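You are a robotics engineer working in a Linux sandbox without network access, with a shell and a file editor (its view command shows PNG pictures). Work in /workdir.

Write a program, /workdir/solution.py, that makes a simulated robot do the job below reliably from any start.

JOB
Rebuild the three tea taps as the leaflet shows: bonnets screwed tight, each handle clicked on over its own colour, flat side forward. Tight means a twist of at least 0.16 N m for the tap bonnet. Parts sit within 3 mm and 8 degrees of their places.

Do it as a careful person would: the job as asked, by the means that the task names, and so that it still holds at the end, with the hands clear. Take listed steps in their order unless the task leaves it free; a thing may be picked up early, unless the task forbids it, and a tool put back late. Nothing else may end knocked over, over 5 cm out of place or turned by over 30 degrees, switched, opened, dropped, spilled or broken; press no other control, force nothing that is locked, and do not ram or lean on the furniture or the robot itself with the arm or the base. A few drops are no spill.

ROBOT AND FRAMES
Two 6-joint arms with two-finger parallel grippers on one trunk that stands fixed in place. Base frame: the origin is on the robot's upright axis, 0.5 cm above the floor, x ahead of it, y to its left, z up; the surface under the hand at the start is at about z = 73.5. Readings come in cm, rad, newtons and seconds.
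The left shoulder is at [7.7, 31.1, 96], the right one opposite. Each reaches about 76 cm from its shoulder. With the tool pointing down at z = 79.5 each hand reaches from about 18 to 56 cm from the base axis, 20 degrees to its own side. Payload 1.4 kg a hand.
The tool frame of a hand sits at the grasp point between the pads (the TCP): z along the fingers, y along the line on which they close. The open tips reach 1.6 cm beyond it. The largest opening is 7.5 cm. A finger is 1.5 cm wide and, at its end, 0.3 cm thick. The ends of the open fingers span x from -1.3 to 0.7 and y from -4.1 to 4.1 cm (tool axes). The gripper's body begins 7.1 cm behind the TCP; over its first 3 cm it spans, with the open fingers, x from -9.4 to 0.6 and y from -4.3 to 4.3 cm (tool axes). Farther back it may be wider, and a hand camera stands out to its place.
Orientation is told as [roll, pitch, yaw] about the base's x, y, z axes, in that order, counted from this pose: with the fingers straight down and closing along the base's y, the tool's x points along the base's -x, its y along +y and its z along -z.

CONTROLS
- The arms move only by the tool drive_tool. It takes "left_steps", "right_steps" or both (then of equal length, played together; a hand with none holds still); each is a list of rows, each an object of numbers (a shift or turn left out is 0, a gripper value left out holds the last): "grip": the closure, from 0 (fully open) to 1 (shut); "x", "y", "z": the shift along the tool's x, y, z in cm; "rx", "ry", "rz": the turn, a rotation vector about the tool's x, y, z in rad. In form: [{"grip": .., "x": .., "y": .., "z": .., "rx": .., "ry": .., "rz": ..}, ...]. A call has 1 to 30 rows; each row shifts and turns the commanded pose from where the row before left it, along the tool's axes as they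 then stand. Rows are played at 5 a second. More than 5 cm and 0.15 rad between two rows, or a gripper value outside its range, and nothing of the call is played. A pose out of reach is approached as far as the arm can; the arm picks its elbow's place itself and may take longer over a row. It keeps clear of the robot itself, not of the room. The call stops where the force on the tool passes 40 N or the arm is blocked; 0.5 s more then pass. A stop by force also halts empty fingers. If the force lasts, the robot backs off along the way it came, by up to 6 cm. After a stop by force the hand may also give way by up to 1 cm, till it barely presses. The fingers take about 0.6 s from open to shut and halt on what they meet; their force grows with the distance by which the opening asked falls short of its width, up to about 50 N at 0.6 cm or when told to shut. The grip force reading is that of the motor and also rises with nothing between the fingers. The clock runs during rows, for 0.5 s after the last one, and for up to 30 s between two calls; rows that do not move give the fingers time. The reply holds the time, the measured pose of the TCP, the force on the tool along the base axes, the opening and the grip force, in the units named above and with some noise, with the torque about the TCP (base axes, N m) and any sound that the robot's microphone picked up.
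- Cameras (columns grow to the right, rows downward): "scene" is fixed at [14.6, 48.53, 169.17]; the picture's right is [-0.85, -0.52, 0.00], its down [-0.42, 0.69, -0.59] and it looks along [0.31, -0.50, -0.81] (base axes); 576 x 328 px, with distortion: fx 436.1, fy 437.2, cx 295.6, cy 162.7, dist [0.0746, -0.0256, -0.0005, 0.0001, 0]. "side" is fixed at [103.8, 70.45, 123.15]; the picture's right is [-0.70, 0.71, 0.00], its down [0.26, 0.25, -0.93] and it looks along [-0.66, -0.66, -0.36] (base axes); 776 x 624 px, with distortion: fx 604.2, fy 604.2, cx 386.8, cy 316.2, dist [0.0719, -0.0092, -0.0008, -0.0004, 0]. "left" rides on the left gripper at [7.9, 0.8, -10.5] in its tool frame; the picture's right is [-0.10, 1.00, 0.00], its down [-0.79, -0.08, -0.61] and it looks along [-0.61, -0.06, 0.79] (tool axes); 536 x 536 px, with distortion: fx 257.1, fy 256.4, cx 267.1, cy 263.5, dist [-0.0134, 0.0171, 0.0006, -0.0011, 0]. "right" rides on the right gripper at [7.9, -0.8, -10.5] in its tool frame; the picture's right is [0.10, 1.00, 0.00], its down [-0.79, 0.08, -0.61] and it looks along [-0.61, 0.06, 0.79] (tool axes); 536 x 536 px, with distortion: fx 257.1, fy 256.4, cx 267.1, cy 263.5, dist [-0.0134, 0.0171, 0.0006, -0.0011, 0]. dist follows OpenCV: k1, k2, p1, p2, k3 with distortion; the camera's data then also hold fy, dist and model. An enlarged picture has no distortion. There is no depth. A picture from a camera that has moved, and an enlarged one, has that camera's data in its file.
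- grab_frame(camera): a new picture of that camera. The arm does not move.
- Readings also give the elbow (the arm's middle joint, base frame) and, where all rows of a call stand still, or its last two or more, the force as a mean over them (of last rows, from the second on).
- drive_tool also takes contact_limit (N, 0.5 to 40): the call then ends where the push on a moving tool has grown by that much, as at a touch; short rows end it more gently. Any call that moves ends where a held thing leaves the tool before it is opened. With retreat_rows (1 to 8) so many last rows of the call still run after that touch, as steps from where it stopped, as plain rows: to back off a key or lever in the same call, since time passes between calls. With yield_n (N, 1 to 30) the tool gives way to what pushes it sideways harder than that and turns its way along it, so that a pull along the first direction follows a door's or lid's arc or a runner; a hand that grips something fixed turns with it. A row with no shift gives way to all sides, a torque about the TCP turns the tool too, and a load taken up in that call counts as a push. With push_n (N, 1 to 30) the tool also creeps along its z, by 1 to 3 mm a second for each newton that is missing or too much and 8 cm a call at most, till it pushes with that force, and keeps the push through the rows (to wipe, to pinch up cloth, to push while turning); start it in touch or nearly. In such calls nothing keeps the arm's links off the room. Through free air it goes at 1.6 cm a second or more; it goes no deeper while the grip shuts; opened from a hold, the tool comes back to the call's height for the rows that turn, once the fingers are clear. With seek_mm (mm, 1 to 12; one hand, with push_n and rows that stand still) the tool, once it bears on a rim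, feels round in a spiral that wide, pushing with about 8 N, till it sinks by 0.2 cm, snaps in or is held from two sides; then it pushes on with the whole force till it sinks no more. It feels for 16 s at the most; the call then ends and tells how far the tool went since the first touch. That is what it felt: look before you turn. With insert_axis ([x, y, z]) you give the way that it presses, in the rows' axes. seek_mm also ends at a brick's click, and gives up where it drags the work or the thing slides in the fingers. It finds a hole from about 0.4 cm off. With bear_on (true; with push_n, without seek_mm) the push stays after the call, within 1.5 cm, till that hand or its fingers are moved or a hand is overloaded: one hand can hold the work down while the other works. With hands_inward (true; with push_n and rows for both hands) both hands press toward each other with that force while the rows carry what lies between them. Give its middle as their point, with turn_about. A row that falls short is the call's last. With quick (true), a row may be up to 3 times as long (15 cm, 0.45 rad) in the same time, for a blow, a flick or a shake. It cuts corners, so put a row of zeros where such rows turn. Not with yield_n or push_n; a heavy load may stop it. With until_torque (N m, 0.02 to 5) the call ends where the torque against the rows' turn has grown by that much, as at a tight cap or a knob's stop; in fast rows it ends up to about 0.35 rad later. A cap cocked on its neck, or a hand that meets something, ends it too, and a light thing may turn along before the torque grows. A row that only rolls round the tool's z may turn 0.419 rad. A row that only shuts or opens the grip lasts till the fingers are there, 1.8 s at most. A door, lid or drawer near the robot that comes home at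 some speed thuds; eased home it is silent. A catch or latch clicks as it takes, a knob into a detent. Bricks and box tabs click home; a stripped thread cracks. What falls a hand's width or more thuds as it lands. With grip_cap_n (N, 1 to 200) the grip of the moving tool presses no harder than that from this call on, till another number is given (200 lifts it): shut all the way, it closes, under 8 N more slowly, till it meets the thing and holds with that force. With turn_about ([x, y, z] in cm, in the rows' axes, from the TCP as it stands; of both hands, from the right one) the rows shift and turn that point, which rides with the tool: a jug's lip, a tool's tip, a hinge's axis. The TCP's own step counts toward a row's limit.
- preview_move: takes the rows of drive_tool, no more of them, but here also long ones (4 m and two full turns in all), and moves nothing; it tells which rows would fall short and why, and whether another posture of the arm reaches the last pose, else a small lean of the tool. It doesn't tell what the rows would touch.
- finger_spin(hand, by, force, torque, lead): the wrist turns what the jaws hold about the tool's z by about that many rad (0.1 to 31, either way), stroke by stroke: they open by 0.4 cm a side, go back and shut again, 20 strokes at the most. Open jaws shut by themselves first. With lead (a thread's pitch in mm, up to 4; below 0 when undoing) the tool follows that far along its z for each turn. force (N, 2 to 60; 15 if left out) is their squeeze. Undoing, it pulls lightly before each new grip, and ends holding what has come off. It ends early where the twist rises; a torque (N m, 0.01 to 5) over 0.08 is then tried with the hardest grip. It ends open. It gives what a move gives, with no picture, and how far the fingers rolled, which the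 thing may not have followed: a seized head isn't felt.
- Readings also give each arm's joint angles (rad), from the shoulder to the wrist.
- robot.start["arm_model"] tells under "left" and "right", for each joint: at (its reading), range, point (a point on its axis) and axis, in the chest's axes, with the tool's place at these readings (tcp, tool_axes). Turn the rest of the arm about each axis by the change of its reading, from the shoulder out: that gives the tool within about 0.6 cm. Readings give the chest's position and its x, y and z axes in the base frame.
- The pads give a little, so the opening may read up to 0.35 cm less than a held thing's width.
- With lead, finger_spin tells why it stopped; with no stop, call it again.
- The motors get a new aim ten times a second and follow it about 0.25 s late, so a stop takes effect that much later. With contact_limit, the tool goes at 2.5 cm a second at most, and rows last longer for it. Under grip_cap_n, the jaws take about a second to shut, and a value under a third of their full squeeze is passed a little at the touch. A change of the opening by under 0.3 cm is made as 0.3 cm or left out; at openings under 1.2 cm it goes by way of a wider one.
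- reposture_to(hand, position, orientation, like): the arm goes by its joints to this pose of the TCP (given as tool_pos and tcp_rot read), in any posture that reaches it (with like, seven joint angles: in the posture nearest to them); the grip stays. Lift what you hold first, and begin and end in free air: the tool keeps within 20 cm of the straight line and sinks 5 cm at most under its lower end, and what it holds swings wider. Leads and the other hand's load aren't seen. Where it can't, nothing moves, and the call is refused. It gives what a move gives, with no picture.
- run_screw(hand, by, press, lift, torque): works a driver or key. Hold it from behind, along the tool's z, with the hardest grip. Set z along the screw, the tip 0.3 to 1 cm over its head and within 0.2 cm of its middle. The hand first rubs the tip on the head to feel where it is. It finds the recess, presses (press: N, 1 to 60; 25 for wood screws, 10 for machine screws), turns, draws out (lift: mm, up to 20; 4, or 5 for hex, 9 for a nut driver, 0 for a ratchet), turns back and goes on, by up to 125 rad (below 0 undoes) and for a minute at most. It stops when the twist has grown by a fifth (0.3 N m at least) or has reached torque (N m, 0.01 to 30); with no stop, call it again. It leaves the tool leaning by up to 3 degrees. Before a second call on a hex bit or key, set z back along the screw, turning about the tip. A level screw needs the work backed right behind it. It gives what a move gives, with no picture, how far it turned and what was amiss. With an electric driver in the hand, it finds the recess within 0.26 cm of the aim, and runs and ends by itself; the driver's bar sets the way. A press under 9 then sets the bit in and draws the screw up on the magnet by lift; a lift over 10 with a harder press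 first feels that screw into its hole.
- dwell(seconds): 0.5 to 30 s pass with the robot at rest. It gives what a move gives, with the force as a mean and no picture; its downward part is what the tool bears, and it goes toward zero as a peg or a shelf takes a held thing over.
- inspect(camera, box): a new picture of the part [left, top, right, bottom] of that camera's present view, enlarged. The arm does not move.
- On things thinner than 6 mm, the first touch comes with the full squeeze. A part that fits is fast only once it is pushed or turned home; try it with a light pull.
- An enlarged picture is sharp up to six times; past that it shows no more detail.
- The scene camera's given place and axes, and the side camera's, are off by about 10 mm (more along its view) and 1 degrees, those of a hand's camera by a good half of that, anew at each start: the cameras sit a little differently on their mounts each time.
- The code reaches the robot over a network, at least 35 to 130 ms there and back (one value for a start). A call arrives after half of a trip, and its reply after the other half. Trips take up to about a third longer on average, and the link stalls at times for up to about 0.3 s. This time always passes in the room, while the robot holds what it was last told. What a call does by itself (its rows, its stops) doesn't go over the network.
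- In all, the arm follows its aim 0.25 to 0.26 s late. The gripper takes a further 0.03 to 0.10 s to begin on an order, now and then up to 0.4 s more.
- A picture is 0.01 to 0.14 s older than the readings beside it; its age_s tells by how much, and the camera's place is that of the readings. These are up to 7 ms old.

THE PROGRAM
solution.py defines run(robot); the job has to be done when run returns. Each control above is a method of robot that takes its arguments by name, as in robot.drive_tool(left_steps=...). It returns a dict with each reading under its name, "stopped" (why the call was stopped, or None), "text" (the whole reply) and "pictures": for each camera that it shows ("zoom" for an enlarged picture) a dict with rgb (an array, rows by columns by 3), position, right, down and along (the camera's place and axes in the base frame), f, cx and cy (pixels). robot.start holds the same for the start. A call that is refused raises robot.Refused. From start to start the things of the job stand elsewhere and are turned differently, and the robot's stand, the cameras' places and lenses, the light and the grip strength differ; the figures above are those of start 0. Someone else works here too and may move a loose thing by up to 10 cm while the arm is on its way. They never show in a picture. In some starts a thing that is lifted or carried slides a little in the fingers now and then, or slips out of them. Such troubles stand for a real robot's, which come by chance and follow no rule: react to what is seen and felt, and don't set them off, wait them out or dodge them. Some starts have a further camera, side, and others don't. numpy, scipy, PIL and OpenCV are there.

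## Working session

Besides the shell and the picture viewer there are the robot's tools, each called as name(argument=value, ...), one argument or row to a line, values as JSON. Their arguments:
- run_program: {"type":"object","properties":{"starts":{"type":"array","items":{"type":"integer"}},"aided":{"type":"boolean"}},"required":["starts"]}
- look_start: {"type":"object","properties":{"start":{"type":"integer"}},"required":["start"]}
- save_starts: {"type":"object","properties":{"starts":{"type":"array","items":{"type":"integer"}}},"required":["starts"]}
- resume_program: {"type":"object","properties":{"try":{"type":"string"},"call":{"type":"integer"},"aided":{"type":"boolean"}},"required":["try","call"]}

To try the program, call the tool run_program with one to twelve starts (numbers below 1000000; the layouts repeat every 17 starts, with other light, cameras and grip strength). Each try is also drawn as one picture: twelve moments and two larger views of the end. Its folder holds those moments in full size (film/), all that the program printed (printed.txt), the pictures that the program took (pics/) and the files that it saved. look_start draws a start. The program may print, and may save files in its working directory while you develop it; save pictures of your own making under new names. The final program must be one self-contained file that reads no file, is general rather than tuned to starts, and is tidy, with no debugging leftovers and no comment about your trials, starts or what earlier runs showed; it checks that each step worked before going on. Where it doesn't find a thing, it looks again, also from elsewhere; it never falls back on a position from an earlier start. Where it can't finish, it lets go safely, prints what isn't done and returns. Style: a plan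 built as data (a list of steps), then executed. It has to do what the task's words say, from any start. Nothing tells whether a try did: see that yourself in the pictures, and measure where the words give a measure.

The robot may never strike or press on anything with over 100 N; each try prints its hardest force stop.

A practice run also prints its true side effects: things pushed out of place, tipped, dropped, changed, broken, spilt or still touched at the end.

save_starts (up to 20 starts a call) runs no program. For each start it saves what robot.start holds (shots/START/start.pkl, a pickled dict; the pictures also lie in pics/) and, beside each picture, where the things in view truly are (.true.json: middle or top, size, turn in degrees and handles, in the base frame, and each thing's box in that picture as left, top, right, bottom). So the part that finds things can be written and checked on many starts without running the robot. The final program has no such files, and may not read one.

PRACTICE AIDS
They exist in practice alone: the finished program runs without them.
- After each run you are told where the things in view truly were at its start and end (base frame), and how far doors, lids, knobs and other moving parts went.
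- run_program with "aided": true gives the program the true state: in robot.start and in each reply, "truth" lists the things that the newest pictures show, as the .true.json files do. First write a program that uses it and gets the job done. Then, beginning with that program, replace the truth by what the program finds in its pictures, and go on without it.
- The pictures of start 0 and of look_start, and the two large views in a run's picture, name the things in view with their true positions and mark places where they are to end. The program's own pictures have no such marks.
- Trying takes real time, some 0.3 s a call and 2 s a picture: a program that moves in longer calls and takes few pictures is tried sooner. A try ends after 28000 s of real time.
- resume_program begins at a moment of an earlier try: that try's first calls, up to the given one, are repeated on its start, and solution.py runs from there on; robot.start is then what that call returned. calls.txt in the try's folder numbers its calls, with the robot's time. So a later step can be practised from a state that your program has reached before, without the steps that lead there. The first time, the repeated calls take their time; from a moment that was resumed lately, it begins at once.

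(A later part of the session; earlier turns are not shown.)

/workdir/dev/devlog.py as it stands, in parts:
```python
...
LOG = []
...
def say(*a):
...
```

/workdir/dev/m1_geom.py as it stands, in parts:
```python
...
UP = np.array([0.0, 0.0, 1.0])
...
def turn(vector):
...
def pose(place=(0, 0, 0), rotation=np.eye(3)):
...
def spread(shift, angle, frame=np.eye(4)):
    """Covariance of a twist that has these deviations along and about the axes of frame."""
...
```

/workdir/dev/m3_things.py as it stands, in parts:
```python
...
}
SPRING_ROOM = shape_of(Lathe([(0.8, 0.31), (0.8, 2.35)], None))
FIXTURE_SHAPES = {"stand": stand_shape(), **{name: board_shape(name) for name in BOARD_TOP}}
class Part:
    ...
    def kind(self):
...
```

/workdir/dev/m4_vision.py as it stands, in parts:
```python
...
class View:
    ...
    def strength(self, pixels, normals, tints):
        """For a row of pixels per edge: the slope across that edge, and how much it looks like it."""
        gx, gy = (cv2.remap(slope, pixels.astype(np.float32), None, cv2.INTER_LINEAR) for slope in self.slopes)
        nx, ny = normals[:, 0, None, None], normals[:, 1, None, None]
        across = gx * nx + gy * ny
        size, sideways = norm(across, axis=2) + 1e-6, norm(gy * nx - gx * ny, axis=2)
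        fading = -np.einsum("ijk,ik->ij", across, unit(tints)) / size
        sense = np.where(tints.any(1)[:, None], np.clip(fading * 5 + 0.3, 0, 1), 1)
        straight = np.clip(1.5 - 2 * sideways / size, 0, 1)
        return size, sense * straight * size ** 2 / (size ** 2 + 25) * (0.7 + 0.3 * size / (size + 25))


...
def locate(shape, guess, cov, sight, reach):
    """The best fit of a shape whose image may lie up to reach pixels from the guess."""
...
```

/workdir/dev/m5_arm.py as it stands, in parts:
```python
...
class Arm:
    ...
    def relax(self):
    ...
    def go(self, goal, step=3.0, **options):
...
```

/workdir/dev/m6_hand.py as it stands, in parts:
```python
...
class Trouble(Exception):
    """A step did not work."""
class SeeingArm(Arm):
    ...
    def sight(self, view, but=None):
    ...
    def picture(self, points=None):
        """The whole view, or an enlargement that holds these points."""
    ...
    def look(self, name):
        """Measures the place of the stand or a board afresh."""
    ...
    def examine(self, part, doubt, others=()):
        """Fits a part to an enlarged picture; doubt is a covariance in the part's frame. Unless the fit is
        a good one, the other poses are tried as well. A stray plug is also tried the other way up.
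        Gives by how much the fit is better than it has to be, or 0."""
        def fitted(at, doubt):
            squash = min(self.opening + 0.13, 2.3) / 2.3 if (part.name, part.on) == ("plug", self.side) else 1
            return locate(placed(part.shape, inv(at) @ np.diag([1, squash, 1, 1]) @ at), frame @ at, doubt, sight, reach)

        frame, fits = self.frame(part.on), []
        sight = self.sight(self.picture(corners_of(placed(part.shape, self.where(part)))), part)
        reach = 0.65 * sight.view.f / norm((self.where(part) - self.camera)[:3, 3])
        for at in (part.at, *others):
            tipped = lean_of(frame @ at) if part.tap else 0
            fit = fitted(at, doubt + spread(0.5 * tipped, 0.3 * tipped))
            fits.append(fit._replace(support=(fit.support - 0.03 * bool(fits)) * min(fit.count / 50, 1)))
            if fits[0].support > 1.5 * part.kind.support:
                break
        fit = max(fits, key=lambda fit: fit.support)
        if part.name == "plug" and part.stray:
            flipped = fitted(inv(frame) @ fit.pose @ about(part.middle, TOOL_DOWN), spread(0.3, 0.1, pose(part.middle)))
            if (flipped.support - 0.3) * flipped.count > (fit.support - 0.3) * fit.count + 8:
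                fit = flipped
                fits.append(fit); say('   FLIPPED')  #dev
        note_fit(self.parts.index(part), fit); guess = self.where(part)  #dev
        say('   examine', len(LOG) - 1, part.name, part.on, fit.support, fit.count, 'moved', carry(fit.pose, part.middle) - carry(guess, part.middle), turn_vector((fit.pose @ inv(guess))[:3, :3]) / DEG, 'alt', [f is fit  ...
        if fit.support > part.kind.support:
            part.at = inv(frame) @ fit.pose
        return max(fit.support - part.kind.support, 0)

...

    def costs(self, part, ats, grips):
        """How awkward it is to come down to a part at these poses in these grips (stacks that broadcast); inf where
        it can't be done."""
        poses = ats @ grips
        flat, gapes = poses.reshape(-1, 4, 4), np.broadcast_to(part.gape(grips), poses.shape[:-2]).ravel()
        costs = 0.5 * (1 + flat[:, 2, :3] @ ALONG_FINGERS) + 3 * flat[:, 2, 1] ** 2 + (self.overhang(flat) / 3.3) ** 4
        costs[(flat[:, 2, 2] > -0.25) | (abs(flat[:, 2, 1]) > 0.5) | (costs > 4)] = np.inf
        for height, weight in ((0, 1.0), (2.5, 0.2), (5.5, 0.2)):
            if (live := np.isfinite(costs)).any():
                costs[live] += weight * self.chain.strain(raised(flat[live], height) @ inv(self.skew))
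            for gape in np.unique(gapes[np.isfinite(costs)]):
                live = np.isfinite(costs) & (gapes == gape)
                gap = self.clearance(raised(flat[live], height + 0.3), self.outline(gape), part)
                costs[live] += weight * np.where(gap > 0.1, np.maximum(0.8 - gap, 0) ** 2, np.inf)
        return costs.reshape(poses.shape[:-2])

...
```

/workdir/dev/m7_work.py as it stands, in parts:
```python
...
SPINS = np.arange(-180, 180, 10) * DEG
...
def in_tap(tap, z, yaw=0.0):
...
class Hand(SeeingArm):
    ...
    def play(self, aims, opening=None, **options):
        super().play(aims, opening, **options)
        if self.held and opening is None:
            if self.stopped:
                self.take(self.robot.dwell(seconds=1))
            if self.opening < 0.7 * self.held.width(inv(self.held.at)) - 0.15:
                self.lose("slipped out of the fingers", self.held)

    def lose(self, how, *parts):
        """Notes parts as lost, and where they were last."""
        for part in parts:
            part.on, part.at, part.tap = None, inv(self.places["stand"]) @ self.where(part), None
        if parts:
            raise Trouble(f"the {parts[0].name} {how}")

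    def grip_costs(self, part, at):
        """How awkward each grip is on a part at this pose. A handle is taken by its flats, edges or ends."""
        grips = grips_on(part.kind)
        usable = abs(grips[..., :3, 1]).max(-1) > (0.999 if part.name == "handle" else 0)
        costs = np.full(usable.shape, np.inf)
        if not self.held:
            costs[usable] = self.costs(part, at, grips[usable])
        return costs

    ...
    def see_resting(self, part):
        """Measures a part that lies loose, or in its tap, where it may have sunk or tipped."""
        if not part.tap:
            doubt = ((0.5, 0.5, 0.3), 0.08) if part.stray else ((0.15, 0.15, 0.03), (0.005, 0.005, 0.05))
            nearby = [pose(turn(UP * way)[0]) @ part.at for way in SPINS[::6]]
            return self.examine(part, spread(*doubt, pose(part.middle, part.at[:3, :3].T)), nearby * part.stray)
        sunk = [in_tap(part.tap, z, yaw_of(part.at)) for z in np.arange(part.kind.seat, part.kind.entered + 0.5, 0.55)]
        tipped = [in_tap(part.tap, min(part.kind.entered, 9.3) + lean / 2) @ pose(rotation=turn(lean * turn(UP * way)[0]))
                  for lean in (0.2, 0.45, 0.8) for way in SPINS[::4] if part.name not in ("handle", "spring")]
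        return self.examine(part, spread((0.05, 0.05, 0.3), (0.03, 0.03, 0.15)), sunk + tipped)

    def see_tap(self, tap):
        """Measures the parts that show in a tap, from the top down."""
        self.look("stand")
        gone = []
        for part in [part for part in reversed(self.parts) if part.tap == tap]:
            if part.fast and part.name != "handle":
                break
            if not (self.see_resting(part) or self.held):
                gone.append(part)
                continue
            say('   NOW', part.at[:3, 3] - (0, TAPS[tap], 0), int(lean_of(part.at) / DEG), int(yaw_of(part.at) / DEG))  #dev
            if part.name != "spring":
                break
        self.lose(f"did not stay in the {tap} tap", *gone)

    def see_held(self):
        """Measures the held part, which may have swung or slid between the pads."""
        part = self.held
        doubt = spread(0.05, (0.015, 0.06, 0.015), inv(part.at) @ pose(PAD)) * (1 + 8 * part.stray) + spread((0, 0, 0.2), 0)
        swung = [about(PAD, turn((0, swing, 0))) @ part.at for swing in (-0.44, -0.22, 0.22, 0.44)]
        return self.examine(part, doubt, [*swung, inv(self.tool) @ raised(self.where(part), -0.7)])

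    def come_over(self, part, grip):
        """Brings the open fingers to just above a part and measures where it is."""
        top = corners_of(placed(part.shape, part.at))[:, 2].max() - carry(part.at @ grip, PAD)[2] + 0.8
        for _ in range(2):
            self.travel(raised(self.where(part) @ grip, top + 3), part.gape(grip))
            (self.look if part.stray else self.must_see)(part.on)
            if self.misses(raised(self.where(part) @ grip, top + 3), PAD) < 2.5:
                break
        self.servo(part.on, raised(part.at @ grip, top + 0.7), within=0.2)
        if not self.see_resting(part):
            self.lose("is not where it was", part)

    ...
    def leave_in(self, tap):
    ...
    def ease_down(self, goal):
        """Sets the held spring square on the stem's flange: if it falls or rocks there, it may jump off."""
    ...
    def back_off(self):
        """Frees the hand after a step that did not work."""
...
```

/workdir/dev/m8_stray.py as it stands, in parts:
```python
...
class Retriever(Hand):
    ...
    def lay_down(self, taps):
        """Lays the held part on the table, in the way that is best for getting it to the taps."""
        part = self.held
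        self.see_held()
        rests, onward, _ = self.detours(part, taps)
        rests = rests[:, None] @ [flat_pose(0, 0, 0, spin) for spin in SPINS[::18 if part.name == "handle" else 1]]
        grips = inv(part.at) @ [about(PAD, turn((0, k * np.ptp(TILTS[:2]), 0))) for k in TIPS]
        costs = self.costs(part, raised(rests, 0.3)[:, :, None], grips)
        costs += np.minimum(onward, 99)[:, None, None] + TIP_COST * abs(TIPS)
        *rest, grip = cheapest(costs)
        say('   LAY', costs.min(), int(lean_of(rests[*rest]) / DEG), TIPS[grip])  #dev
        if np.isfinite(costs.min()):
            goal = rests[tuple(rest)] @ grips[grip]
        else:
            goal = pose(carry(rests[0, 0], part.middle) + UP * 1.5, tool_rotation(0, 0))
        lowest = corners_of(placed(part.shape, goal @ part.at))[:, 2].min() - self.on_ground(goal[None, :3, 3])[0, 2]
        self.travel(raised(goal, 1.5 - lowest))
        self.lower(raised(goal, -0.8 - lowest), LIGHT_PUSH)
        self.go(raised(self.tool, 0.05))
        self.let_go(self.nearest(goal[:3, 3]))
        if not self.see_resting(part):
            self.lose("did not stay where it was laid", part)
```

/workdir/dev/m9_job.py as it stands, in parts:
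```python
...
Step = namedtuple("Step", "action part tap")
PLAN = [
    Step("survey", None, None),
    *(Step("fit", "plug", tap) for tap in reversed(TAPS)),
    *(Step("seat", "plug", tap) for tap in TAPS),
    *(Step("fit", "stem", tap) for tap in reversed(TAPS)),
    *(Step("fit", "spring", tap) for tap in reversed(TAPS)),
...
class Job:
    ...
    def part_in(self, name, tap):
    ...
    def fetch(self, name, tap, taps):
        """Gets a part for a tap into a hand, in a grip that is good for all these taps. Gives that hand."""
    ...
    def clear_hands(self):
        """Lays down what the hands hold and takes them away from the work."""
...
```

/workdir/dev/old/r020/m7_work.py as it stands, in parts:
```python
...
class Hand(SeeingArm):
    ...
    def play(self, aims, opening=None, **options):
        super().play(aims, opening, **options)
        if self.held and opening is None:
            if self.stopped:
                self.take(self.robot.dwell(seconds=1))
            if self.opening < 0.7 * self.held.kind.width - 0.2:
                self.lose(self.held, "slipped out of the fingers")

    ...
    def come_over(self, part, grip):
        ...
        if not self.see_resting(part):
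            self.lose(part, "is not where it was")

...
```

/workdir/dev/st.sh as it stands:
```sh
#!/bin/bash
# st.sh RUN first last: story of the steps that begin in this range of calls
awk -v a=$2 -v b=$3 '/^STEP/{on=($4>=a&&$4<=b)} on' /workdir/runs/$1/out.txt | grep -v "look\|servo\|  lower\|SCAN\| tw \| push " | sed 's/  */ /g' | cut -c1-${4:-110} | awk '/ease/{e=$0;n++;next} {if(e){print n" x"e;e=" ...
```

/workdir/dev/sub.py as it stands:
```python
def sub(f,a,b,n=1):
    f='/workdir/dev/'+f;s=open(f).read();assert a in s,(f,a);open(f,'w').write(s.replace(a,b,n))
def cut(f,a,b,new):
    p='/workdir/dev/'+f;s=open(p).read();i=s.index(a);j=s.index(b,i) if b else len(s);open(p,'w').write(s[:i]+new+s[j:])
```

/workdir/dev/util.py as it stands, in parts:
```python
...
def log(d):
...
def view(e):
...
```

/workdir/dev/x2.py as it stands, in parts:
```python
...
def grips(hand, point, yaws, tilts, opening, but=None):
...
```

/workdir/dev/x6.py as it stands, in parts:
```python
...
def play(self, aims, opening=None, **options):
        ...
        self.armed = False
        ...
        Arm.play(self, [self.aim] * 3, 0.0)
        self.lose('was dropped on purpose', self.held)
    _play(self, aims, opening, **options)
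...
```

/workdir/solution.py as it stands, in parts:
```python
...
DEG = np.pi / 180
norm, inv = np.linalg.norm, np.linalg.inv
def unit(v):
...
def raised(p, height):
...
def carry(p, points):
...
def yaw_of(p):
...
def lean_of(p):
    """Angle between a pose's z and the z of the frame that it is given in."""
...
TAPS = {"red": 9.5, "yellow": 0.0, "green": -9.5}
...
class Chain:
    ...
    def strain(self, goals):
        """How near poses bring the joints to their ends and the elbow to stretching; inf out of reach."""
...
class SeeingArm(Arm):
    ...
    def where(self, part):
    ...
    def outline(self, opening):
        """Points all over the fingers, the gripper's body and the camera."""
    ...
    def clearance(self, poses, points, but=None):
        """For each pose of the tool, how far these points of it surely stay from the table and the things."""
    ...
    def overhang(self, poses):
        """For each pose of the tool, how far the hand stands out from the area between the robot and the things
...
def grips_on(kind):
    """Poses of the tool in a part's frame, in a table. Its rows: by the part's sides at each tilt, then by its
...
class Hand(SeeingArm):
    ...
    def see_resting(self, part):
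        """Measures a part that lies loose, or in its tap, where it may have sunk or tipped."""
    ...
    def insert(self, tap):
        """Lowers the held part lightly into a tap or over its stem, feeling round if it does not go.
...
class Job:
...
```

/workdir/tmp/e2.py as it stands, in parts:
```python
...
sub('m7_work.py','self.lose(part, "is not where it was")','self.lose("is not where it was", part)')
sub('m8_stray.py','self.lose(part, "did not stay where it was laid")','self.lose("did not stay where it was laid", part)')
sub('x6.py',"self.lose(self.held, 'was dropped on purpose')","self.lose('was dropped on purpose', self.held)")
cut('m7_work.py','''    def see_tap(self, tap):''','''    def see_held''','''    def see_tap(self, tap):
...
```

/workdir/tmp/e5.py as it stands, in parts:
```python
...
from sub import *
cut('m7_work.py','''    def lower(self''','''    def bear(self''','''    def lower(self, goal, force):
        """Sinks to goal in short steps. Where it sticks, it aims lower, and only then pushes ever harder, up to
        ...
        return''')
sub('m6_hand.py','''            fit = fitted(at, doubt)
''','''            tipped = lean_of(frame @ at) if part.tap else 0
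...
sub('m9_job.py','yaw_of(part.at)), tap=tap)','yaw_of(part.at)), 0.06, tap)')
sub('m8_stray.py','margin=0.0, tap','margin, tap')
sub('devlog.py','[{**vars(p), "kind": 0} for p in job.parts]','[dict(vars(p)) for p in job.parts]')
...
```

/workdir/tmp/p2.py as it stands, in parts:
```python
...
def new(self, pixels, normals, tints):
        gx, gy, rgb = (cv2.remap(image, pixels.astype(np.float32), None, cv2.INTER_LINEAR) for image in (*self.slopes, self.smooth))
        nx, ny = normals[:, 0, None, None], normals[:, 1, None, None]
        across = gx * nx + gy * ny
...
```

```bash
cd /workdir && cat > tmp/e6.py <<'EOF'
import sys;sys.path.insert(0,'/workdir/dev')
from sub import *
sub('m4_vision.py','''        gx, gy = (cv2.remap(slope, pixels.astype(np.float32), None, cv2.INTER_LINEAR) for slope in self.slopes)''',
'''        gx, gy, rgb = (cv2.remap(image, pixels.astype(np.float32), None, cv2.INTER_LINEAR)
                       for image in (*self.slopes, self.smooth))''')
sub('m4_vision.py','''        fading = -np.einsum("ijk,ik->ij", across, unit(tints)) / size
''','''        fading = np.maximum(*(np.einsum("ijk,ik->ij", unit(across / level), -unit(tints)) for level in (1, rgb + 10)))
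''')
EOF
python3 tmp/e6.py; python3 dev/build.py dev; cat > dev/snap.py <<'EOF'
"""job_at(run, call): the job as it stood at a step's start; hand_at(run, idx): the hand as it stood at a logged picture"""
import sys,pickle;sys.path.insert(0,'/workdir');sys.path.insert(0,'/workdir/dev')
import solution as S
from solution import *
import util
S.say=lambda *a:None;S.note_fit=lambda *a:None;S.true_near=lambda *a:''
class R: pass
def job_at(run,call=0):
    s=pickle.loads(pickle.load(open(f'/workdir/runs/{run}/snaps.pkl','rb'))[call]);r=R();r.start=s[3]
    for p in r.start['pictures'].values(): p['rgb']=np.zeros(p['rgb'],np.uint8)
    job=Job(r)
    for p,d in zip(job.parts,s[1]): d.pop('kind',0);vars(p).update(d)
    for h,d in zip(job.hands,s[2]): vars(h).update(d);h.park=lambda:None
    return job
def hand_at(run,i,L=None):
    e=(L or util.log(run))[i];job=job_at(run);h=job.hands[e['side']=='right']
    h.posture,h.skew,h.mount,h.places,h.opening=e['read'],e['skew'],e['mount'],dict(e['places']),e['w']
    for p,(n,on,at,c) in zip(job.parts,e['parts']):
        p.on,p.at,p.colour=on,at,c
        p.tap=next((t for t in TAPS if on=='stand' and norm(at[:2,3]-(0,TAPS[t]))<1.5 and at[2,3]>6),None)
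    v=util.view(e);v.__class__=S.View;h.picture=lambda *a:v
    return job,h,e
EOF
cat > tmp/p3.py <<'EOF'
import sys;sys.path.insert(0,'/workdir/dev')
from snap import *
for run,i in (('026_start207',464),('026_start208',377),('020_start109',51),('026_start206',460),('026_start211',451),('024_start129',359),('022_start114',68)):
  for sp in (0,1):
    job,h,e=hand_at(run,i);p=job.parts[e['fits'][0][0]];p.sprung=sp
    if sp and p.name!='stem': continue
    print(run,i,p.name,sp,'was %.2f now %.2f'%(e['fits'][0][2],h.see_resting(p)+p.kind.support),(p.at[:3,3]-(0,TAPS[p.tap],0)).round(2),int(lean_of(p.at)/DEG))
job=job_at('026_start200',491);h=job.hands[0];p=next(p for p in job.parts if p.name=='spring' and p.stray);W=h.where(p);print(W.round(2),carry(inv(h.places['stand'])@W,p.middle))
G=grips_on(p.kind).reshape(-1,4,4);F=W@G;ok=(F[:,2,2]<-.25)&(abs(F[:,2,1])<.5);F=F[ok];G=G[ok]
st=h.chain.strain(F@inv(h.skew));F=F[np.isfinite(st)];G=G[np.isfinite(st)];print(len(st),len(F),st.min())
gaps=np.array([h.clearance(raised(F,z+.3),h.outline(2.9),p) for z in(0,2.5,5.5)]).T;ov=h.overhang(F)
for k in np.argsort(-gaps.min(1))[:5]: print(gaps[k],ov[k],yaw_of(F[k])/DEG,180-lean_of(F[k])/DEG,F[k,2,1])
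EOF
OMP_NUM_THREADS=1 python3 tmp/p3.py
```

```text
026_start207 464 stem 0 was 0.25 now 0.47 [-0.06 -0.01  9.02] 0
026_start207 464 stem 1 was 0.25 now 0.47 [-0.06 -0.01  9.02] 0
026_start208 377 stem 0 was 0.65 now 0.65 [-0.14  0.09  9.65] 21
026_start208 377 stem 1 was 0.65 now 0.60 [-0.14  0.08  9.66] 21
020_start109 51 plug 0 was 0.53 now 0.53 [-0.59 -0.32  9.49] 52
026_start206 460 stem 0 was 0.74 now 0.74 [-0.12  0.16  9.  ] 1
026_start206 460 stem 1 was 0.74 now 0.74 [-0.12  0.16  9.  ] 1
026_start211 451 stem 0 was 0.81 now 0.81 [-0.05  0.06  9.04] 0
026_start211 451 stem 1 was 0.81 now 0.81 [-0.05  0.06  9.04] 0
024_start129 359 plug 0 was 0.47 now 0.43 [ 0.32 -0.06  9.17] 19Traceback (most recent call last):
  File "/workdir/tmp/p3.py", line 7, in <module>
    print(run,i,p.name,sp,'was %.2f now %.2f'%(e['fits'][0][2],h.see_resting(p)+p.kind.support),(p.at[:3,3]-(0,TAPS[p.tap],0)).round(2),int(lean_of(p.at)/DEG))
                                                                                                               ~~~~^^^^^^^
KeyError: None
```

```bash
cd /workdir && sed -i '3,7d' tmp/p3.py && cat >> tmp/p3.py <<'EOF'
job,h,e=hand_at('026_start207',464);p=job.parts[e['fits'][0][0]];p.sprung=1
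for q in job.parts:
    if q.name=='spring' and q.tap==p.tap: q.on=None
s=h.sight(h.picture(),p);F=[];st=h.places['stand'];reach=0.65*s.view.f/norm((h.where(p)-h.camera)[:3,3])
for lean in (.2,.45,.6,.8):
  for way in SPINS[::2]:
    at=in_tap(p.tap,9.27+lean/2)@pose(rotation=turn(lean*turn(UP*way)[0]))
    f=locate(p.shape,st@at,spread((0.05, 0.05, 0.3), (0.03, 0.03, 0.15))+spread(.5*lean,.3*lean),s,reach);a=inv(st)@f.pose
    F.append((round(f.support,2),f.count,lean,round(way/DEG),a[:3,3].round(2).tolist(),int(lean_of(a)/DEG)))
for f in sorted(F)[::-1][:8]: print(f)
EOF
OMP_NUM_THREADS=1 python3 tmp/p3.py
```

```text
[[ 0.   -0.72  0.7  63.4 ]
 [-0.01  0.7   0.72  7.06]
 [-1.   -0.01 -0.01 74.11]
 [ 0.    0.    0.    1.  ]] [12.367 12.194  0.811]
389 39 0.06300641579415038
[-0.192 -0.066  0.954] 0.002315773289126355 -44.04136907007101 40.626345024336786 -0.0058714070933931625
[-0.841 -0.53  -0.028] 1.5503942434222893 46.08524659428357 24.045436983046017 -0.35224714201034385
[-0.873 -0.746  0.338] 0.807066839195528 46.08524659428357 26.88736002750352 -0.3522471420103438
[-0.801 -0.972 -0.713] 0.0 46.02174085092684 34.159812309709054 -0.18438036599024116
[-1.055 -0.502  0.283] 0.0 46.08524659428357 33.99390557152995 -0.35224714201034385
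(0.71, 169, 0.8, -80, [-0.4, 9.53, 9.6], 62)
(0.71, 168, 0.6, -80, [-0.4, 9.53, 9.6], 62)
(0.35, 149, 0.6, -100, [-0.36, 9.5, 9.6], 28)
(0.35, 148, 0.45, -100, [-0.35, 9.5, 9.59], 28)
(0.35, 102, 0.45, -120, [-0.03, 9.09, 8.87], 45)
(0.33, 134, 0.8, 140, [-0.89, 9.49, 9.98], 45)
(0.33, 106, 0.8, 120, [-0.12, 9.39, 9.33], 43)
(0.32, 117, 0.45, 140, [-0.26, 9.46, 9.54], 29)
```

```bash
cd /workdir && cat > tmp/e7.py <<'EOF'
import sys;sys.path.insert(0,'/workdir/dev')
from sub import *
sub('m7_work.py','for lean in (0.2, 0.45, 0.8) for way in SPINS[::4] if part.name not in ("handle", "spring")]','''for lean, step in ((0.2, 4), (0.45, 3), (0.7, 2), (0.95, 2)) for way in SPINS[::step]
                  if part.name not in ("handle", "spring")]''')
sub('m6_hand.py','fits[0].support > 1.5 * part.kind.support','fits[0].support > part.kind.support + 0.15')
cut('m7_work.py','''    def lose(self, how''','''    def grip_costs''','''    def mark_lost(self, part):
        """Notes that a part is lost, and where in the stand's frame it was last."""
        part.on, part.at, part.tap = None, inv(self.places["stand"]) @ self.where(part), None

    def lose(self, part, how):
        self.mark_lost(part)
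        raise Trouble(f"the {part.name} {how}")

''')
sub('m7_work.py','self.lose("slipped out of the fingers", self.held)','self.lose(self.held, "slipped out of the fingers")')
sub('m7_work.py','self.lose("is not where it was", part)','self.lose(part, "is not where it was")')
sub('m8_stray.py','self.lose("did not stay where it was laid", part)','self.lose(part, "did not stay where it was laid")')
sub('x6.py',"self.lose('was dropped on purpose', self.held)","self.lose(self.held, 'was dropped on purpose')")
cut('m7_work.py','''    def see_tap(self, tap):''','''    def see_held''','''    def see_tap(self, tap):
        """Measures the parts that show in a tap, from the top down."""
        inside = [part for part in reversed(self.parts) if part.tap == tap]
        self.look("stand")
        for part in inside:
            if part.fast and part.name != "handle":
                break
            if not (self.see_resting(part) or self.held):
                self.mark_lost(part)
            if part.tap: say('   NOW', part.at[:3, 3] - (0, TAPS[tap], 0), int(lean_of(part.at) / DEG), int(yaw_of(part.at) / DEG))  #dev
            if part.tap and part.name != "spring":
                break
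        if inside and not inside[0].tap or len(inside) > 1 and not inside[1].tap:
            raise Trouble(f"a part did not stay in the {tap} tap")

''')
sub('m7_work.py','if inside and not inside[0].tap or len(inside) > 1 and not inside[1].tap:','if not all(part.tap for part in inside):')
sub('m6_hand.py','''    def costs(self, part, ats, grips):''','''    def costs(self, part, ats, grips, least_gap=0.1):''')
sub('m6_hand.py','np.where(gap > 0.1, np.maximum(0.8 - gap, 0) ** 2, np.inf)','np.where(gap > least_gap, (0.8 - gap).clip(0) ** 2 + 30 * (0.1 - gap).clip(0), np.inf)')
sub('m7_work.py','self.costs(part, at, grips[usable])','self.costs(part, at, grips[usable], least_gap=-0.35)')
EOF
python3 tmp/e7.py; cat > dev/x8.py <<'EOF'
# experiment: spring and bonnet put on and taken off again and again
BUDGET = 2700
PLAN[:] = [s for s in PLAN if s.part in (None, 'plug', 'stem')] + [Step('cycle', 'spring', None)]
def cycle(self, *_):
    live = list(TAPS)
    def once(name, tap):
        hand = self.fetch(name, tap, [tap])
        part, seated = hand.held, hand.insert(tap)
        if name == 'spring':
            self.part_in('stem', tap).sprung = True
            hand.ease_down(seated)
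        else: hand.relax()
        hand.leave_in(tap)
        return part.sits and self.part_in('stem', tap).sits
    for tap in ('red', 'yellow', 'green'):
        for n in range(12):
            say('STEP', 99, 'call', len(LOG), 'fit spring', tap, 'attempt 0')
            try: ok = once('spring', tap)
            except Trouble as t:
                say('TROUBLE', len(LOG) - 1, t); ok = any(h.held for h in self.hands)
                for h in self.hands: h.back_off()
            say('CYC', tap, n, ok)
            if not ok: break
        if any(h.held for h in self.hands): self.clear_hands()
        elif ok:
            with contextlib.suppress(Trouble):
                hand = self.fetch('bonnet', tap, [tap])
                for n in range(6):
                    say('STEP', 99, 'call', len(LOG), 'fit bonnet', tap, 'attempt 0')
                    hand.insert(tap)
                    if n < 5: hand.go(raised(hand.tool, 4.5), step=0.3)
                hand.relax(); hand.leave_in(tap)
            if any(h.held for h in self.hands): self.clear_hands()
Job.cycle = cycle
Job.survey = functools.cache(Job.survey)
EOF
python3 dev/build.py x8.py
```

```text
(no output)
```

run_program(
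  starts=[200,205,206,207,208,211],
  aided=true,
)

```text
start 200: the program ran to its end; ended at 894 s after 775 calls; force stops 0; side effects: none; picture: runs/027_start200/film.png
truly, at the start (base frame, cm): rubber seat plug middle [47.9, 24.7, 75.3], turned -61.0 degrees; white stem middle [53.2, 27.6, 75.9], turned -61.0 degrees; steel spring middle [58.4, 30.6, 75.3], turned -61.0 degrees; rubber seat plug middle [50.6, 19.9, 75.3], turned -61.0 degrees; white stem middle [55.8, 22.8, 75.9], turned -61.0 degrees; steel spring middle [61.1, 25.8, 75.3], turned -61.0 degrees; rubber seat plug middle [53.3, 15.1, 75.3], turned -61.0 degrees; white stem middle [58.5, 18.0, 75.9], turned -61.0 degrees; steel spring middle [63.8, 21.0, 75.3], turned -61.0 degrees; tap bonnet middle [52.0, -22.4, 75.4], turned -89.0 degrees; red tap handle middle [61.7, -27.7, 77.1], turned -89.0 degrees; tap bonnet middle [52.2, -27.9, 75.4], turned -89.0 degrees; yellow tap handle middle [61.8, -33.2, 77.1], turned -89.0 degrees; tap bonnet middle [52.3, -33.4, 75.4], turned -89.0 degrees; green tap handle middle [61.5, -22.2, 77.1], turned -89.0 degrees; kitchen roll middle [62.3, 45.3, 84.6], turned -91.0 degrees
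truly, at the end (base frame, cm): rubber seat plug middle [52.1, 5.0, 81.1], turned -81.0 degrees; white stem middle [52.0, -4.5, 83.7], turned -93.0 degrees; steel spring middle [51.3, -3.6, 83.9], turned -124.0 degrees; rubber seat plug middle [51.9, -4.5, 81.1], turned -81.0 degrees; white stem middle [51.8, -14.1, 83.7], turned -105.0 degrees; steel spring middle [53.2, 27.0, 75.3], turned -57.0 degrees; rubber seat plug middle [51.8, -14.0, 81.1], turned -91.0 degrees; white stem middle [52.1, 5.1, 83.7], turned -81.0 degrees; steel spring middle [50.9, -13.4, 83.9], turned -102.0 degrees; tap bonnet middle [52.0, -22.4, 75.4], turned -89.0 degrees; red tap handle middle [61.7, -27.7, 77.1], turned -89.0 degrees; tap bonnet middle [52.2, -27.9, 75.4], turned -89.0 degrees; yellow tap handle middle [61.8, -33.2, 77.1], turned -89.0 degrees; tap bonnet middle [52.3, -33.4, 75.4], turned -89.0 degrees; green tap handle middle [61.5, -22.2, 77.1], turned -89.0 degrees; kitchen roll middle [62.3, 45.3, 84.6], turned -91.0 degrees

start 205: the program ran to its end; ended at 1208 s after 805 calls; force stops 0; side effects: none; picture: runs/027_start205/film.png
truly, at the start (base frame, cm): rubber seat plug middle [46.1, 24.6, 75.6], turned -95.0 degrees; white stem middle [52.1, 24.1, 76.3], turned -95.0 degrees; steel spring middle [58.0, 23.5, 75.6], turned -95.0 degrees; rubber seat plug middle [45.6, 19.2, 75.6], turned -95.0 degrees; white stem middle [51.5, 18.6, 76.3], turned -95.0 degrees; steel spring middle [57.5, 18.0, 75.6], turned -95.0 degrees; rubber seat plug middle [45.0, 13.7, 75.6], turned -95.0 degrees; white stem middle [51.0, 13.1, 76.3], turned -95.0 degrees; steel spring middle [57.0, 12.6, 75.6], turned -95.0 degrees; tap bonnet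 middle [39.4, -31.0, 75.7], turned -115.0 degrees; red tap handle middle [45.7, -40.0, 77.4], turned -115.0 degrees; tap bonnet middle [37.1, -36.0, 75.7], turned -115.0 degrees; yellow tap handle middle [43.3, -45.0, 77.4], turned -115.0 degrees; tap bonnet middle [34.7, -41.0, 75.7], turned -115.0 degrees; green tap handle middle [48.0, -35.0, 77.4], turned -115.0 degrees; blue peg board middle [41.6, -38.1, 74.3], turned -115.0 degrees
truly, at the end (base frame, cm): rubber seat plug middle [50.8, -8.5, 81.5], turned -128.0 degrees; white stem middle [50.8, -8.4, 84.1], turned -131.0 degrees; steel spring middle [50.8, -8.4, 83.8], turned -97.0 degrees; rubber seat plug middle [52.0, 1.0, 81.5], turned -116.0 degrees; white stem middle [52.0, 1.1, 84.1], turned -115.0 degrees; steel spring middle [52.1, 1.1, 83.8], turned -127.0 degrees; rubber seat plug middle [49.7, -17.9, 81.4], turned -147.0 degrees; white stem middle [49.7, -17.9, 84.1], turned -128.0 degrees; steel spring middle [57.0, 12.5, 75.6], turned -95.0 degrees; tap bonnet middle [39.4, -31.0, 75.7], turned -115.0 degrees; red tap handle middle [45.7, -40.0, 77.4], turned -115.0 degrees; tap bonnet middle [37.1, -36.0, 75.7], turned -115.0 degrees; yellow tap handle middle [43.3, -45.0, 77.4], turned -115.0 degrees; tap bonnet middle [34.7, -41.0, 75.7], turned -115.0 degrees; green tap handle middle [48.0, -35.0, 77.4], turned -115.0 degrees; blue peg board middle [41.6, -38.1, 74.3], turned -115.0 degrees

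start 206: the program ran to its end; ended at 1560 s after 937 calls; force stops 0; side effects: none; picture: runs/027_start206/film.png
truly, at the start (base frame, cm): rubber seat plug middle [45.9, 28.8, 75.8], turned -92.0 degrees; white stem middle [51.9, 28.6, 76.5], turned -92.0 degrees; steel spring middle [57.9, 28.5, 75.8], turned -92.0 degrees; rubber seat plug middle [45.7, 23.3, 75.8], turned -92.0 degrees; white stem middle [51.7, 23.1, 76.5], turned -92.0 degrees; steel spring middle [57.7, 23.0, 75.8], turned -92.0 degrees; rubber seat plug middle [45.6, 17.8, 75.8], turned -92.0 degrees; white stem middle [51.6, 17.6, 76.5], turned -92.0 degrees; steel spring middle [57.6, 17.5, 75.8], turned -92.0 degrees; tap bonnet middle [54.0, -26.3, 75.9], turned -103.0 degrees; red tap handle middle [62.0, -33.8, 77.6], turned -103.0 degrees; tap bonnet middle [52.7, -31.6, 75.9], turned -103.0 degrees; yellow tap handle middle [60.7, -39.1, 77.6], turned -103.0 degrees; tap bonnet middle [51.5, -37.0, 75.9], turned -103.0 degrees; green tap handle middle [63.2, -28.4, 77.6], turned -103.0 degrees; kitchen roll middle [62.8, 43.0, 85.1], turned -93.0 degrees
truly, at the end (base frame, cm): rubber seat plug middle [50.8, -6.5, 81.6], turned 146.0 degrees; white stem middle [50.8, -6.4, 84.3], turned -133.0 degrees; steel spring middle [57.5, 29.3, 75.8], turned -93.0 degrees; rubber seat plug middle [51.3, 3.0, 81.6], turned -116.0 degrees; white stem middle [51.3, 3.0, 84.3], turned -120.0 degrees; steel spring middle [51.4, 3.0, 83.9], turned -125.0 degrees; rubber seat plug middle [50.4, -16.0, 81.6], turned -134.0 degrees; white stem middle [50.4, -16.0, 84.3], turned -124.0 degrees; steel spring middle [57.6, 17.5, 75.8], turned -92.0 degrees; tap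 bonnet middle [54.0, -26.3, 75.9], turned -103.0 degrees; red tap handle middle [62.0, -33.8, 77.6], turned -103.0 degrees; tap bonnet middle [52.7, -31.6, 75.9], turned -103.0 degrees; yellow tap handle middle [60.7, -39.1, 77.6], turned -103.0 degrees; tap bonnet middle [51.5, -37.0, 75.9], turned -103.0 degrees; green tap handle middle [63.2, -28.4, 77.6], turned -103.0 degrees; kitchen roll middle [60.5, 44.5, 85.1], turned -122.0 degrees

start 207: the program ran to its end; ended at 1419 s after 918 calls; force stops 0; side effects: none; picture: runs/027_start207/film.png
truly, at the start (base frame, cm): rubber seat plug middle [42.5, 34.7, 76.6], turned -90.0 degrees; white stem middle [48.5, 34.7, 77.3], turned -90.0 degrees; steel spring middle [54.5, 34.7, 76.6], turned -90.0 degrees; rubber seat plug middle [42.5, 29.2, 76.6], turned -90.0 degrees; white stem middle [48.5, 29.2, 77.3], turned -90.0 degrees; steel spring middle [54.5, 29.2, 76.6], turned -90.0 degrees; rubber seat plug middle [42.5, 23.7, 76.6], turned -90.0 degrees; white stem middle [48.5, 23.7, 77.3], turned -90.0 degrees; steel spring middle [54.5, 23.7, 76.6], turned -90.0 degrees; tap bonnet middle [55.1, -22.3, 76.7], turned -52.0 degrees; red tap handle middle [66.0, -20.8, 78.4], turned -52.0 degrees; tap bonnet middle [58.5, -26.6, 76.7], turned -52.0 degrees; yellow tap handle middle [69.3, -25.1, 78.4], turned -52.0 degrees; tap bonnet middle [61.9, -31.0, 76.7], turned -52.0 degrees; green tap handle middle [62.6, -16.5, 78.4], turned -52.0 degrees; kitchen roll middle [53.5, 54.5, 85.9], turned -83.0 degrees
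truly, at the end (base frame, cm): rubber seat plug middle [51.3, -5.8, 82.4], turned -161.0 degrees; white stem middle [51.3, -5.8, 85.1], turned -143.0 degrees; steel spring middle [50.1, 3.6, 84.7], turned -112.0 degrees; rubber seat plug middle [50.1, 3.7, 82.4], turned -123.0 degrees; white stem middle [50.1, 3.7, 85.1], turned -134.0 degrees; steel spring middle [54.5, 29.2, 76.6], turned -90.0 degrees; rubber seat plug middle [49.0, 13.1, 82.4], turned -103.0 degrees; white stem middle [48.9, 13.1, 85.1], turned -101.0 degrees; steel spring middle [49.0, 13.1, 84.7], turned -112.0 degrees; tap bonnet middle [55.1, -22.3, 76.7], turned -52.0 degrees; red tap handle middle [66.0, -20.8, 78.4], turned -52.0 degrees; tap bonnet middle [58.5, -26.6, 76.7], turned -52.0 degrees; yellow tap handle middle [69.3, -25.1, 78.4], turned -52.0 degrees; tap bonnet middle [61.9, -31.0, 76.7], turned -52.0 degrees; green tap handle middle [62.6, -16.5, 78.4], turned -52.0 degrees; kitchen roll middle [53.5, 54.5, 85.9], turned -83.0 degrees

start 208: the program ran to its end; ended at 1140 s after 765 calls; force stops 0; side effects: none; picture: runs/027_start208/film.png
truly, at the start (base frame, cm): rubber seat plug middle [44.4, 37.3, 75.6], turned -79.0 degrees; white stem middle [50.3, 38.4, 76.3], turned -79.0 degrees; steel spring middle [56.2, 39.6, 75.6], turned -79.0 degrees; rubber seat plug middle [45.5, 31.9, 75.6], turned -79.0 degrees; white stem middle [51.3, 33.0, 76.3], turned -79.0 degrees; steel spring middle [57.2, 34.2, 75.6], turned -79.0 degrees; rubber seat plug middle [46.5, 26.5, 75.6], turned -79.0 degrees; white stem middle [52.4, 27.6, 76.3], turned -79.0 degrees; steel spring middle [58.3, 28.8, 75.6], turned -79.0 degrees; tap bonnet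 middle [43.3, -18.2, 75.7], turned -71.0 degrees; red tap handle middle [54.0, -20.3, 77.4], turned -71.0 degrees; tap bonnet middle [45.1, -23.4, 75.7], turned -71.0 degrees; yellow tap handle middle [55.9, -25.5, 77.4], turned -71.0 degrees; tap bonnet middle [46.9, -28.6, 75.7], turned -71.0 degrees; green tap handle middle [52.2, -15.1, 77.4], turned -71.0 degrees; kitchen roll middle [54.7, 55.2, 84.9], turned -83.0 degrees
truly, at the end (base frame, cm): rubber seat plug middle [49.9, 13.9, 81.4], turned -113.0 degrees; white stem middle [49.9, 13.9, 84.1], turned -117.0 degrees; steel spring middle [56.2, 39.6, 75.6], turned -79.0 degrees; rubber seat plug middle [50.9, 4.5, 81.4], turned -112.0 degrees; white stem middle [50.9, 4.5, 84.1], turned -124.0 degrees; steel spring middle [50.0, 13.9, 83.7], turned -124.0 degrees; rubber seat plug middle [52.0, -5.0, 81.4], turned -104.0 degrees; white stem middle [52.0, -4.9, 84.1], turned -124.0 degrees; steel spring middle [51.0, 4.5, 83.7], turned -122.0 degrees; tap bonnet middle [43.3, -18.2, 75.7], turned -71.0 degrees; red tap handle middle [54.0, -20.3, 77.4], turned -71.0 degrees; tap bonnet middle [45.1, -23.4, 75.7], turned -71.0 degrees; yellow tap handle middle [55.9, -25.5, 77.4], turned -71.0 degrees; tap bonnet middle [46.9, -28.6, 75.7], turned -71.0 degrees; green tap handle middle [52.2, -15.1, 77.4], turned -71.0 degrees; blue drain board middle [51.3, 33.0, 74.0], turned -79.0 degrees

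start 211: the program ran to its end; ended at 1375 s after 1240 calls; force stops 0; side effects: none; picture: runs/027_start211/film.png
truly, at the start (base frame, cm): rubber seat plug middle [34.0, 33.2, 75.2], turned -86.0 degrees; white stem middle [39.9, 33.7, 75.9], turned -86.0 degrees; steel spring middle [45.9, 34.1, 75.2], turned -86.0 degrees; rubber seat plug middle [34.4, 27.7, 75.2], turned -86.0 degrees; white stem middle [40.3, 28.2, 75.9], turned -86.0 degrees; steel spring middle [46.3, 28.6, 75.2], turned -86.0 degrees; rubber seat plug middle [34.8, 22.2, 75.2], turned -86.0 degrees; white stem middle [40.7, 22.7, 75.9], turned -86.0 degrees; steel spring middle [46.7, 23.1, 75.2], turned -86.0 degrees; tap bonnet middle [51.5, -17.7, 75.3], turned -82.0 degrees; red tap handle middle [61.7, -21.8, 77.0], turned -82.0 degrees; tap bonnet middle [52.3, -23.1, 75.3], turned -82.0 degrees; yellow tap handle middle [62.5, -27.2, 77.0], turned -82.0 degrees; tap bonnet middle [53.1, -28.6, 75.3], turned -82.0 degrees; green tap handle middle [60.9, -16.3, 77.0], turned -82.0 degrees; blue drain board middle [40.3, 28.2, 73.6], turned -86.0 degrees
truly, at the end (base frame, cm): rubber seat plug middle [26.8, 12.8, 74.0], turned -173.0 degrees; white stem middle [39.9, 33.7, 75.9], turned -86.0 degrees; steel spring middle [45.9, 34.1, 75.2], turned -86.0 degrees; rubber seat plug middle [52.5, 1.6, 83.3], turned 174.0 degrees; white stem middle [40.3, 28.2, 75.9], turned -86.0 degrees; steel spring middle [46.3, 28.6, 75.2], turned -86.0 degrees; rubber seat plug middle [53.3, -7.9, 83.3], turned -124.0 degrees; white stem middle [40.8, 22.7, 75.9], turned -96.0 degrees; steel spring middle [46.7, 23.1, 75.2], turned -86.0 degrees; tap bonnet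 middle [51.5, -17.7, 75.3], turned -82.0 degrees; red tap handle middle [61.7, -21.8, 77.0], turned -82.0 degrees; tap bonnet middle [52.3, -23.1, 75.3], turned -82.0 degrees; yellow tap handle middle [62.5, -27.2, 77.0], turned -82.0 degrees; tap bonnet middle [53.1, -28.6, 75.3], turned -82.0 degrees; green tap handle middle [60.9, -16.3, 77.0], turned -82.0 degrees; blue drain board middle [40.3, 28.2, 73.6], turned -86.0 degrees
Giving up on a step: the fingers missed the plug
Giving up on a step: the fingers missed the stem
Giving up on a step: the fingers missed the stem
Not done: fit red plug
Not done: seat red plug
Not done: seat yellow plug
Not done: seat green plug
Not done: fit green stem
Not done: fit yellow stem
Not done: fit red stem
```

```bash
cd /workdir; for d in runs/027*; do echo -n "${d: -3}: "; awk '/^CYC/{printf "%s%s%s ",substr($2,1,1),$3,$4=="True"?"":"X"} /TROUBLE/{$1="";printf "<%s> ",$0}' $d/out.txt | sed 's/ the / /g' | cut -c1-900; echo; done; python3 dev/lat.py '027*' | grep -v first
```

```text
200: < 423 spring is not where it was> r0X < 489 spring has turned in fingers> y0 < 519 spring has turned in fingers> y1 < 573 a part did not stay in yellow tap> y2X < 755 a part did not stay in green tap> g0X 

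205: < 429 a part did not stay in red tap> r0X < 552 spring has turned in fingers> y0 < 591 a part did not stay in yellow tap> y1X < 785 spring is not where it was> g0X 

206: < 126 plug is askew in yellow tap> < 504 a part did not stay in red tap> r0X < 862 fingers missed spring> y0X < 916 fingers missed spring> g0X 

207: < 414 a part did not stay in red tap> r0X < 583 a part did not stay in yellow tap> y0X < 898 spring is not where it was> g0X 

208: < 412 spring has turned in fingers> r0 < 468 a part did not stay in red tap> r1X < 550 a part did not stay in yellow tap> y0X < 745 spring is not where it was> g0X 

211: < 60 plug is not where it was> < 110 plug has moved in fingers> < 184 fingers missed plug> < 225 fingers missed plug> < 266 fingers missed plug> < 307 fingers missed plug> < 348 fingers missed plug> < 389 fingers missed plug> < 450 fingers missed stem> < 504 fingers missed stem> < 558 fingers missed stem> < 612 fingers missed stem> < 666 fingers missed stem> < 720 fingers missed stem> < 781 fingers missed stem> < 835 fingers missed stem> < 889 fingers missed stem> < 943 fingers missed stem> < 997 fingers missed stem> < 1051 fingers missed stem> < 1112 fingers missed spring> r0X < 1166 fingers missed spring> y0X < 1220 fingers missed spring> g0X 

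('fitplug', 'free') 109 [0.08 0.16 0.19]
('fitplug', 'push') 13 [0.06 0.15 0.16]
('fitspring', 'free') 182 [0.09 0.2  0.28]
('fitspring', 'push') 3 [0.16 0.22 0.23]
('fitstem', 'free') 123 [0.07 0.14 0.2 ]
('fitstem', 'push') 22 [0.08 0.15 0.18]
('seatplug', 'free') 138 [0.08 0.17 0.26]
('seatplug', 'push') 20 [0.1  0.15 0.18]
fitplug 21 [0.12 0.14 0.16 0.19 0.23 0.27]
seatplug 16 [0.12 0.15 0.18 0.24 0.27 0.28]
fitstem 16 [0.09 0.14 0.17 0.19 0.24 0.28]
fitspring 13 [0.07 0.15 0.19 0.27 0.29 0.29]
```

```bash
cd /workdir && sed -i 's/Lathe(\[(0.8, 0.31), (0.8, 2.35)\], None)/Lathe([(0.47, 0.31), (0.47, 2.35)], None)/' dev/m3_things.py; awk '/^STEP/{on=($4>=55&&$4<=185)} on' runs/027_start211/out.txt | grep -v "  lower" | sed 's/  */ /g' | cut -c1-170 | sed -n '14,75p'
```

```text
 look 86 stand 0.65 562 shift [ 0.37 -0.24 -0.38] [ 0.52 2.82 -0.47]
 examine 87 plug left 0.59 221 moved [ 0.04 -0.05 -0.04] [ 0.45 0.53 -0.11] alt 0 TRUE [52.2, 2.0, 86.9] tilt 2 yaw -166.0 d [ 0.3 -0.1 -0.4]
 look 90 stand 0.67 579 shift [ 0.01 -0. 0.02] [-0. -0.05 0.12]
 servo miss [ 0.02 -0.02 -0.05]
 examine 91 plug left 0.61 221 moved [-0.02 0.02 0.01] [ 0.03 0.1 -0.05] alt 0 TRUE [52.5, 1.6, 84.3] tilt 0 yaw -166.0 d [ 0.3 -0.1 -0.3]
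 LOWERED 0 0 9.08
 examine 100 plug left 0.49 149 moved [ 0.02 -0. 0.08] [-5.39 -6.79 -0.16] alt 0 TRUE [52.6, 1.5, 83.2] tilt 9 yaw -162.0 d [ 0.2 -0.1 -0.3]
 look 107 stand 0.66 619 shift [-0.07 0.02 0.16] [ 0.02 -0.17 -0.08]
 servo miss [ 0.02 -0.15 0.24]
 look 109 stand 0.68 602 shift [-0.01 0.03 -0.05] [ 0.13 0.13 -0.05]
 servo miss [-0.11 0.02 -0.03]
 examine 110 plug left 0.60 217 moved [ 0.04 -0.04 -0.03] [-0.51 -0.47 -0.99] alt 0 TRUE [52.7, 1.5, 84.2] tilt 1 yaw -161.0 d [ 0.2 -0. -0.2]
TROUBLE 110 the plug has moved in the fingers
STEP 2 call 111 fit plug yellow attempt 2
 examine 116 plug left 0.62 217 moved [ 0.02 -0.02 -0.02] [ 0.01 -0.08 -0.96] alt 0 TRUE [52.6, 1.6, 89.0] tilt 1 yaw -161.0 d [-0.1 0.2 -0.5]
 LAY 1.49 0 0
 examine 132 plug drain board 0.68 259 moved [ 0. -0. -0.1] [ 0.32 0.95 -0. ] alt 0 TRUE [26.8, 12.8, 74.0] tilt 0 yaw -173.0 d [ 0.4 0.1 -0.4]
 EASIEST left 1 28 50 0.69
 look 134 drain board 0.65 455 shift [0.13 0.11 0.01] [ 3.28 -0.82 0.23]
 look 136 drain board 0.64 462 shift [ 0. -0.03 0.07] [-0.1 -0.07 -0.26]
 servo miss [ 0.04 -0.05 0.07]
 examine 137 plug drain board 0.68 260 moved [-0.02 0.01 0.01] [-0.02 -0.05 -0. ] alt 0 TRUE [34.4, 27.7, 75.2] tilt 0 yaw -86.0 d [ 0.2 0.3 -0.2]
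 look 139 drain board 0.65 461 shift [-0. 0.01 -0.01] [ 0.03 -0.03 -0.18]
 servo miss [-0.05 -0.02 -0.03]
 closed 142 2.16 [ 0.12 -0. 0.03]
 look 145 stand 0.67 557 shift [ 0.05 -0.06 -0.15] [1.21 3. 0.04]
 examine 146 plug left 0.51 227 moved [ 0.04 -0.06 -0.04] [0.04 0.19 0.01] alt 0 TRUE [52.4, 1.8, 86.9] tilt 3 yaw 175.0 d [ 0.4 -0.2 -0.4]
 look 149 stand 0.67 573 shift [-0.03 0.02 -0.01] [0.08 0.16 0.01]
 servo miss [-0.05 0.11 -0.06]
 examine 150 plug left 0.50 226 moved [-0.01 0.01 0. ] [ 0.08 0.03 -0.01] alt 0 TRUE [52.5, 1.6, 84.3] tilt 0 yaw 174.0 d [ 0.4 -0.2 -0.4]
 LOWERED 0 0 9.16
 examine 163 plug left 0.48 154 moved [ 0.03 -0.03 -0.02] [-0.16 -0.12 0. ] alt 0 TRUE [52.5, 1.6, 83.3] tilt 0 yaw 174.0 d [ 0.3 -0.2 -0.4]
 look 165 stand 0.67 606 shift [-0.01 -0.01 0.02] [ 0.01 -0.07 0.18]
 look 168 stand 0.67 532 shift [ 0.01 -0. 0.09] [-0.07 -0.03 -0.16]
 examine 169 plug stand 0.58 203 moved [-0.08 0.11 0.06] [ 0.2 -0.22 0. ] alt 0 TRUE [52.5, 1.6, 83.3] tilt 0 yaw 174.0 d [ 0.3 -0.1 -0.2]
 NOW [-0.02 -0. 9.24] 0 -100
STEP 3 call 170 fit plug red attempt 0
 EASIEST left 0 18 70 0.65
 look 171 drain board 0.70 129 shift [ 0.27 -0.19 -0.01] [ 0.31 -0.1 0.52]
 look 173 drain board 0.74 111 shift [ 0.02 0. -0.06] [ 0.07 0.03 -0.03]
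 servo miss [-0.03 -0.03 0.04]
 examine 174 plug drain board 0.61 281 moved [-0.3 0.13 0. ] [ 0.03 -0.61 0. ] alt 0 TRUE [26.8, 12.8, 74.0] tilt 0 yaw -173.0 d [ 0.4 0.1 -0.4]
 closed 183 0.00 [-0.41 0.41 3.44]
TROUBLE 184 the fingers missed the plug
STEP 3 call 185 fit plug red attempt 1
 EASIEST left 0 18 70 0.67
 look 192 drain board 0.71 133 shift [0.01 0.01 0.03] [ 0.02 -0. -0.03]
 look 198 drain board 0.74 126 shift [-0.01 0.02 0.02] [-0. 0.06 -0.01]
 servo miss [ 0.24 -0.23 -1.46]
 look 204 drain board 0.76 123 shift [ 0.01 -0.01 0.01] [ 0.01 -0.02 -0.04]
 servo miss [ 0.49 -0.42 -1.36]
 look 210 drain board 0.74 125 shift [ 0.01 -0.01 -0. ] [-0.01 0.03 0. ]
 servo miss [ 0.38 -0.34 -1.36]
 examine 211 plug drain board 0.66 259 moved [ 0.04 -0.02 -0.02] [-0.07 -0.18 -0. ] alt 0 TRUE [26.8, 12.8, 74.0] tilt 0 yaw -173.0 d [ 0.5 0.1 -0.3]
 closed 224 0.00 [-1.21 0.96 3.75]
TROUBLE 225 the fingers missed the plug
```

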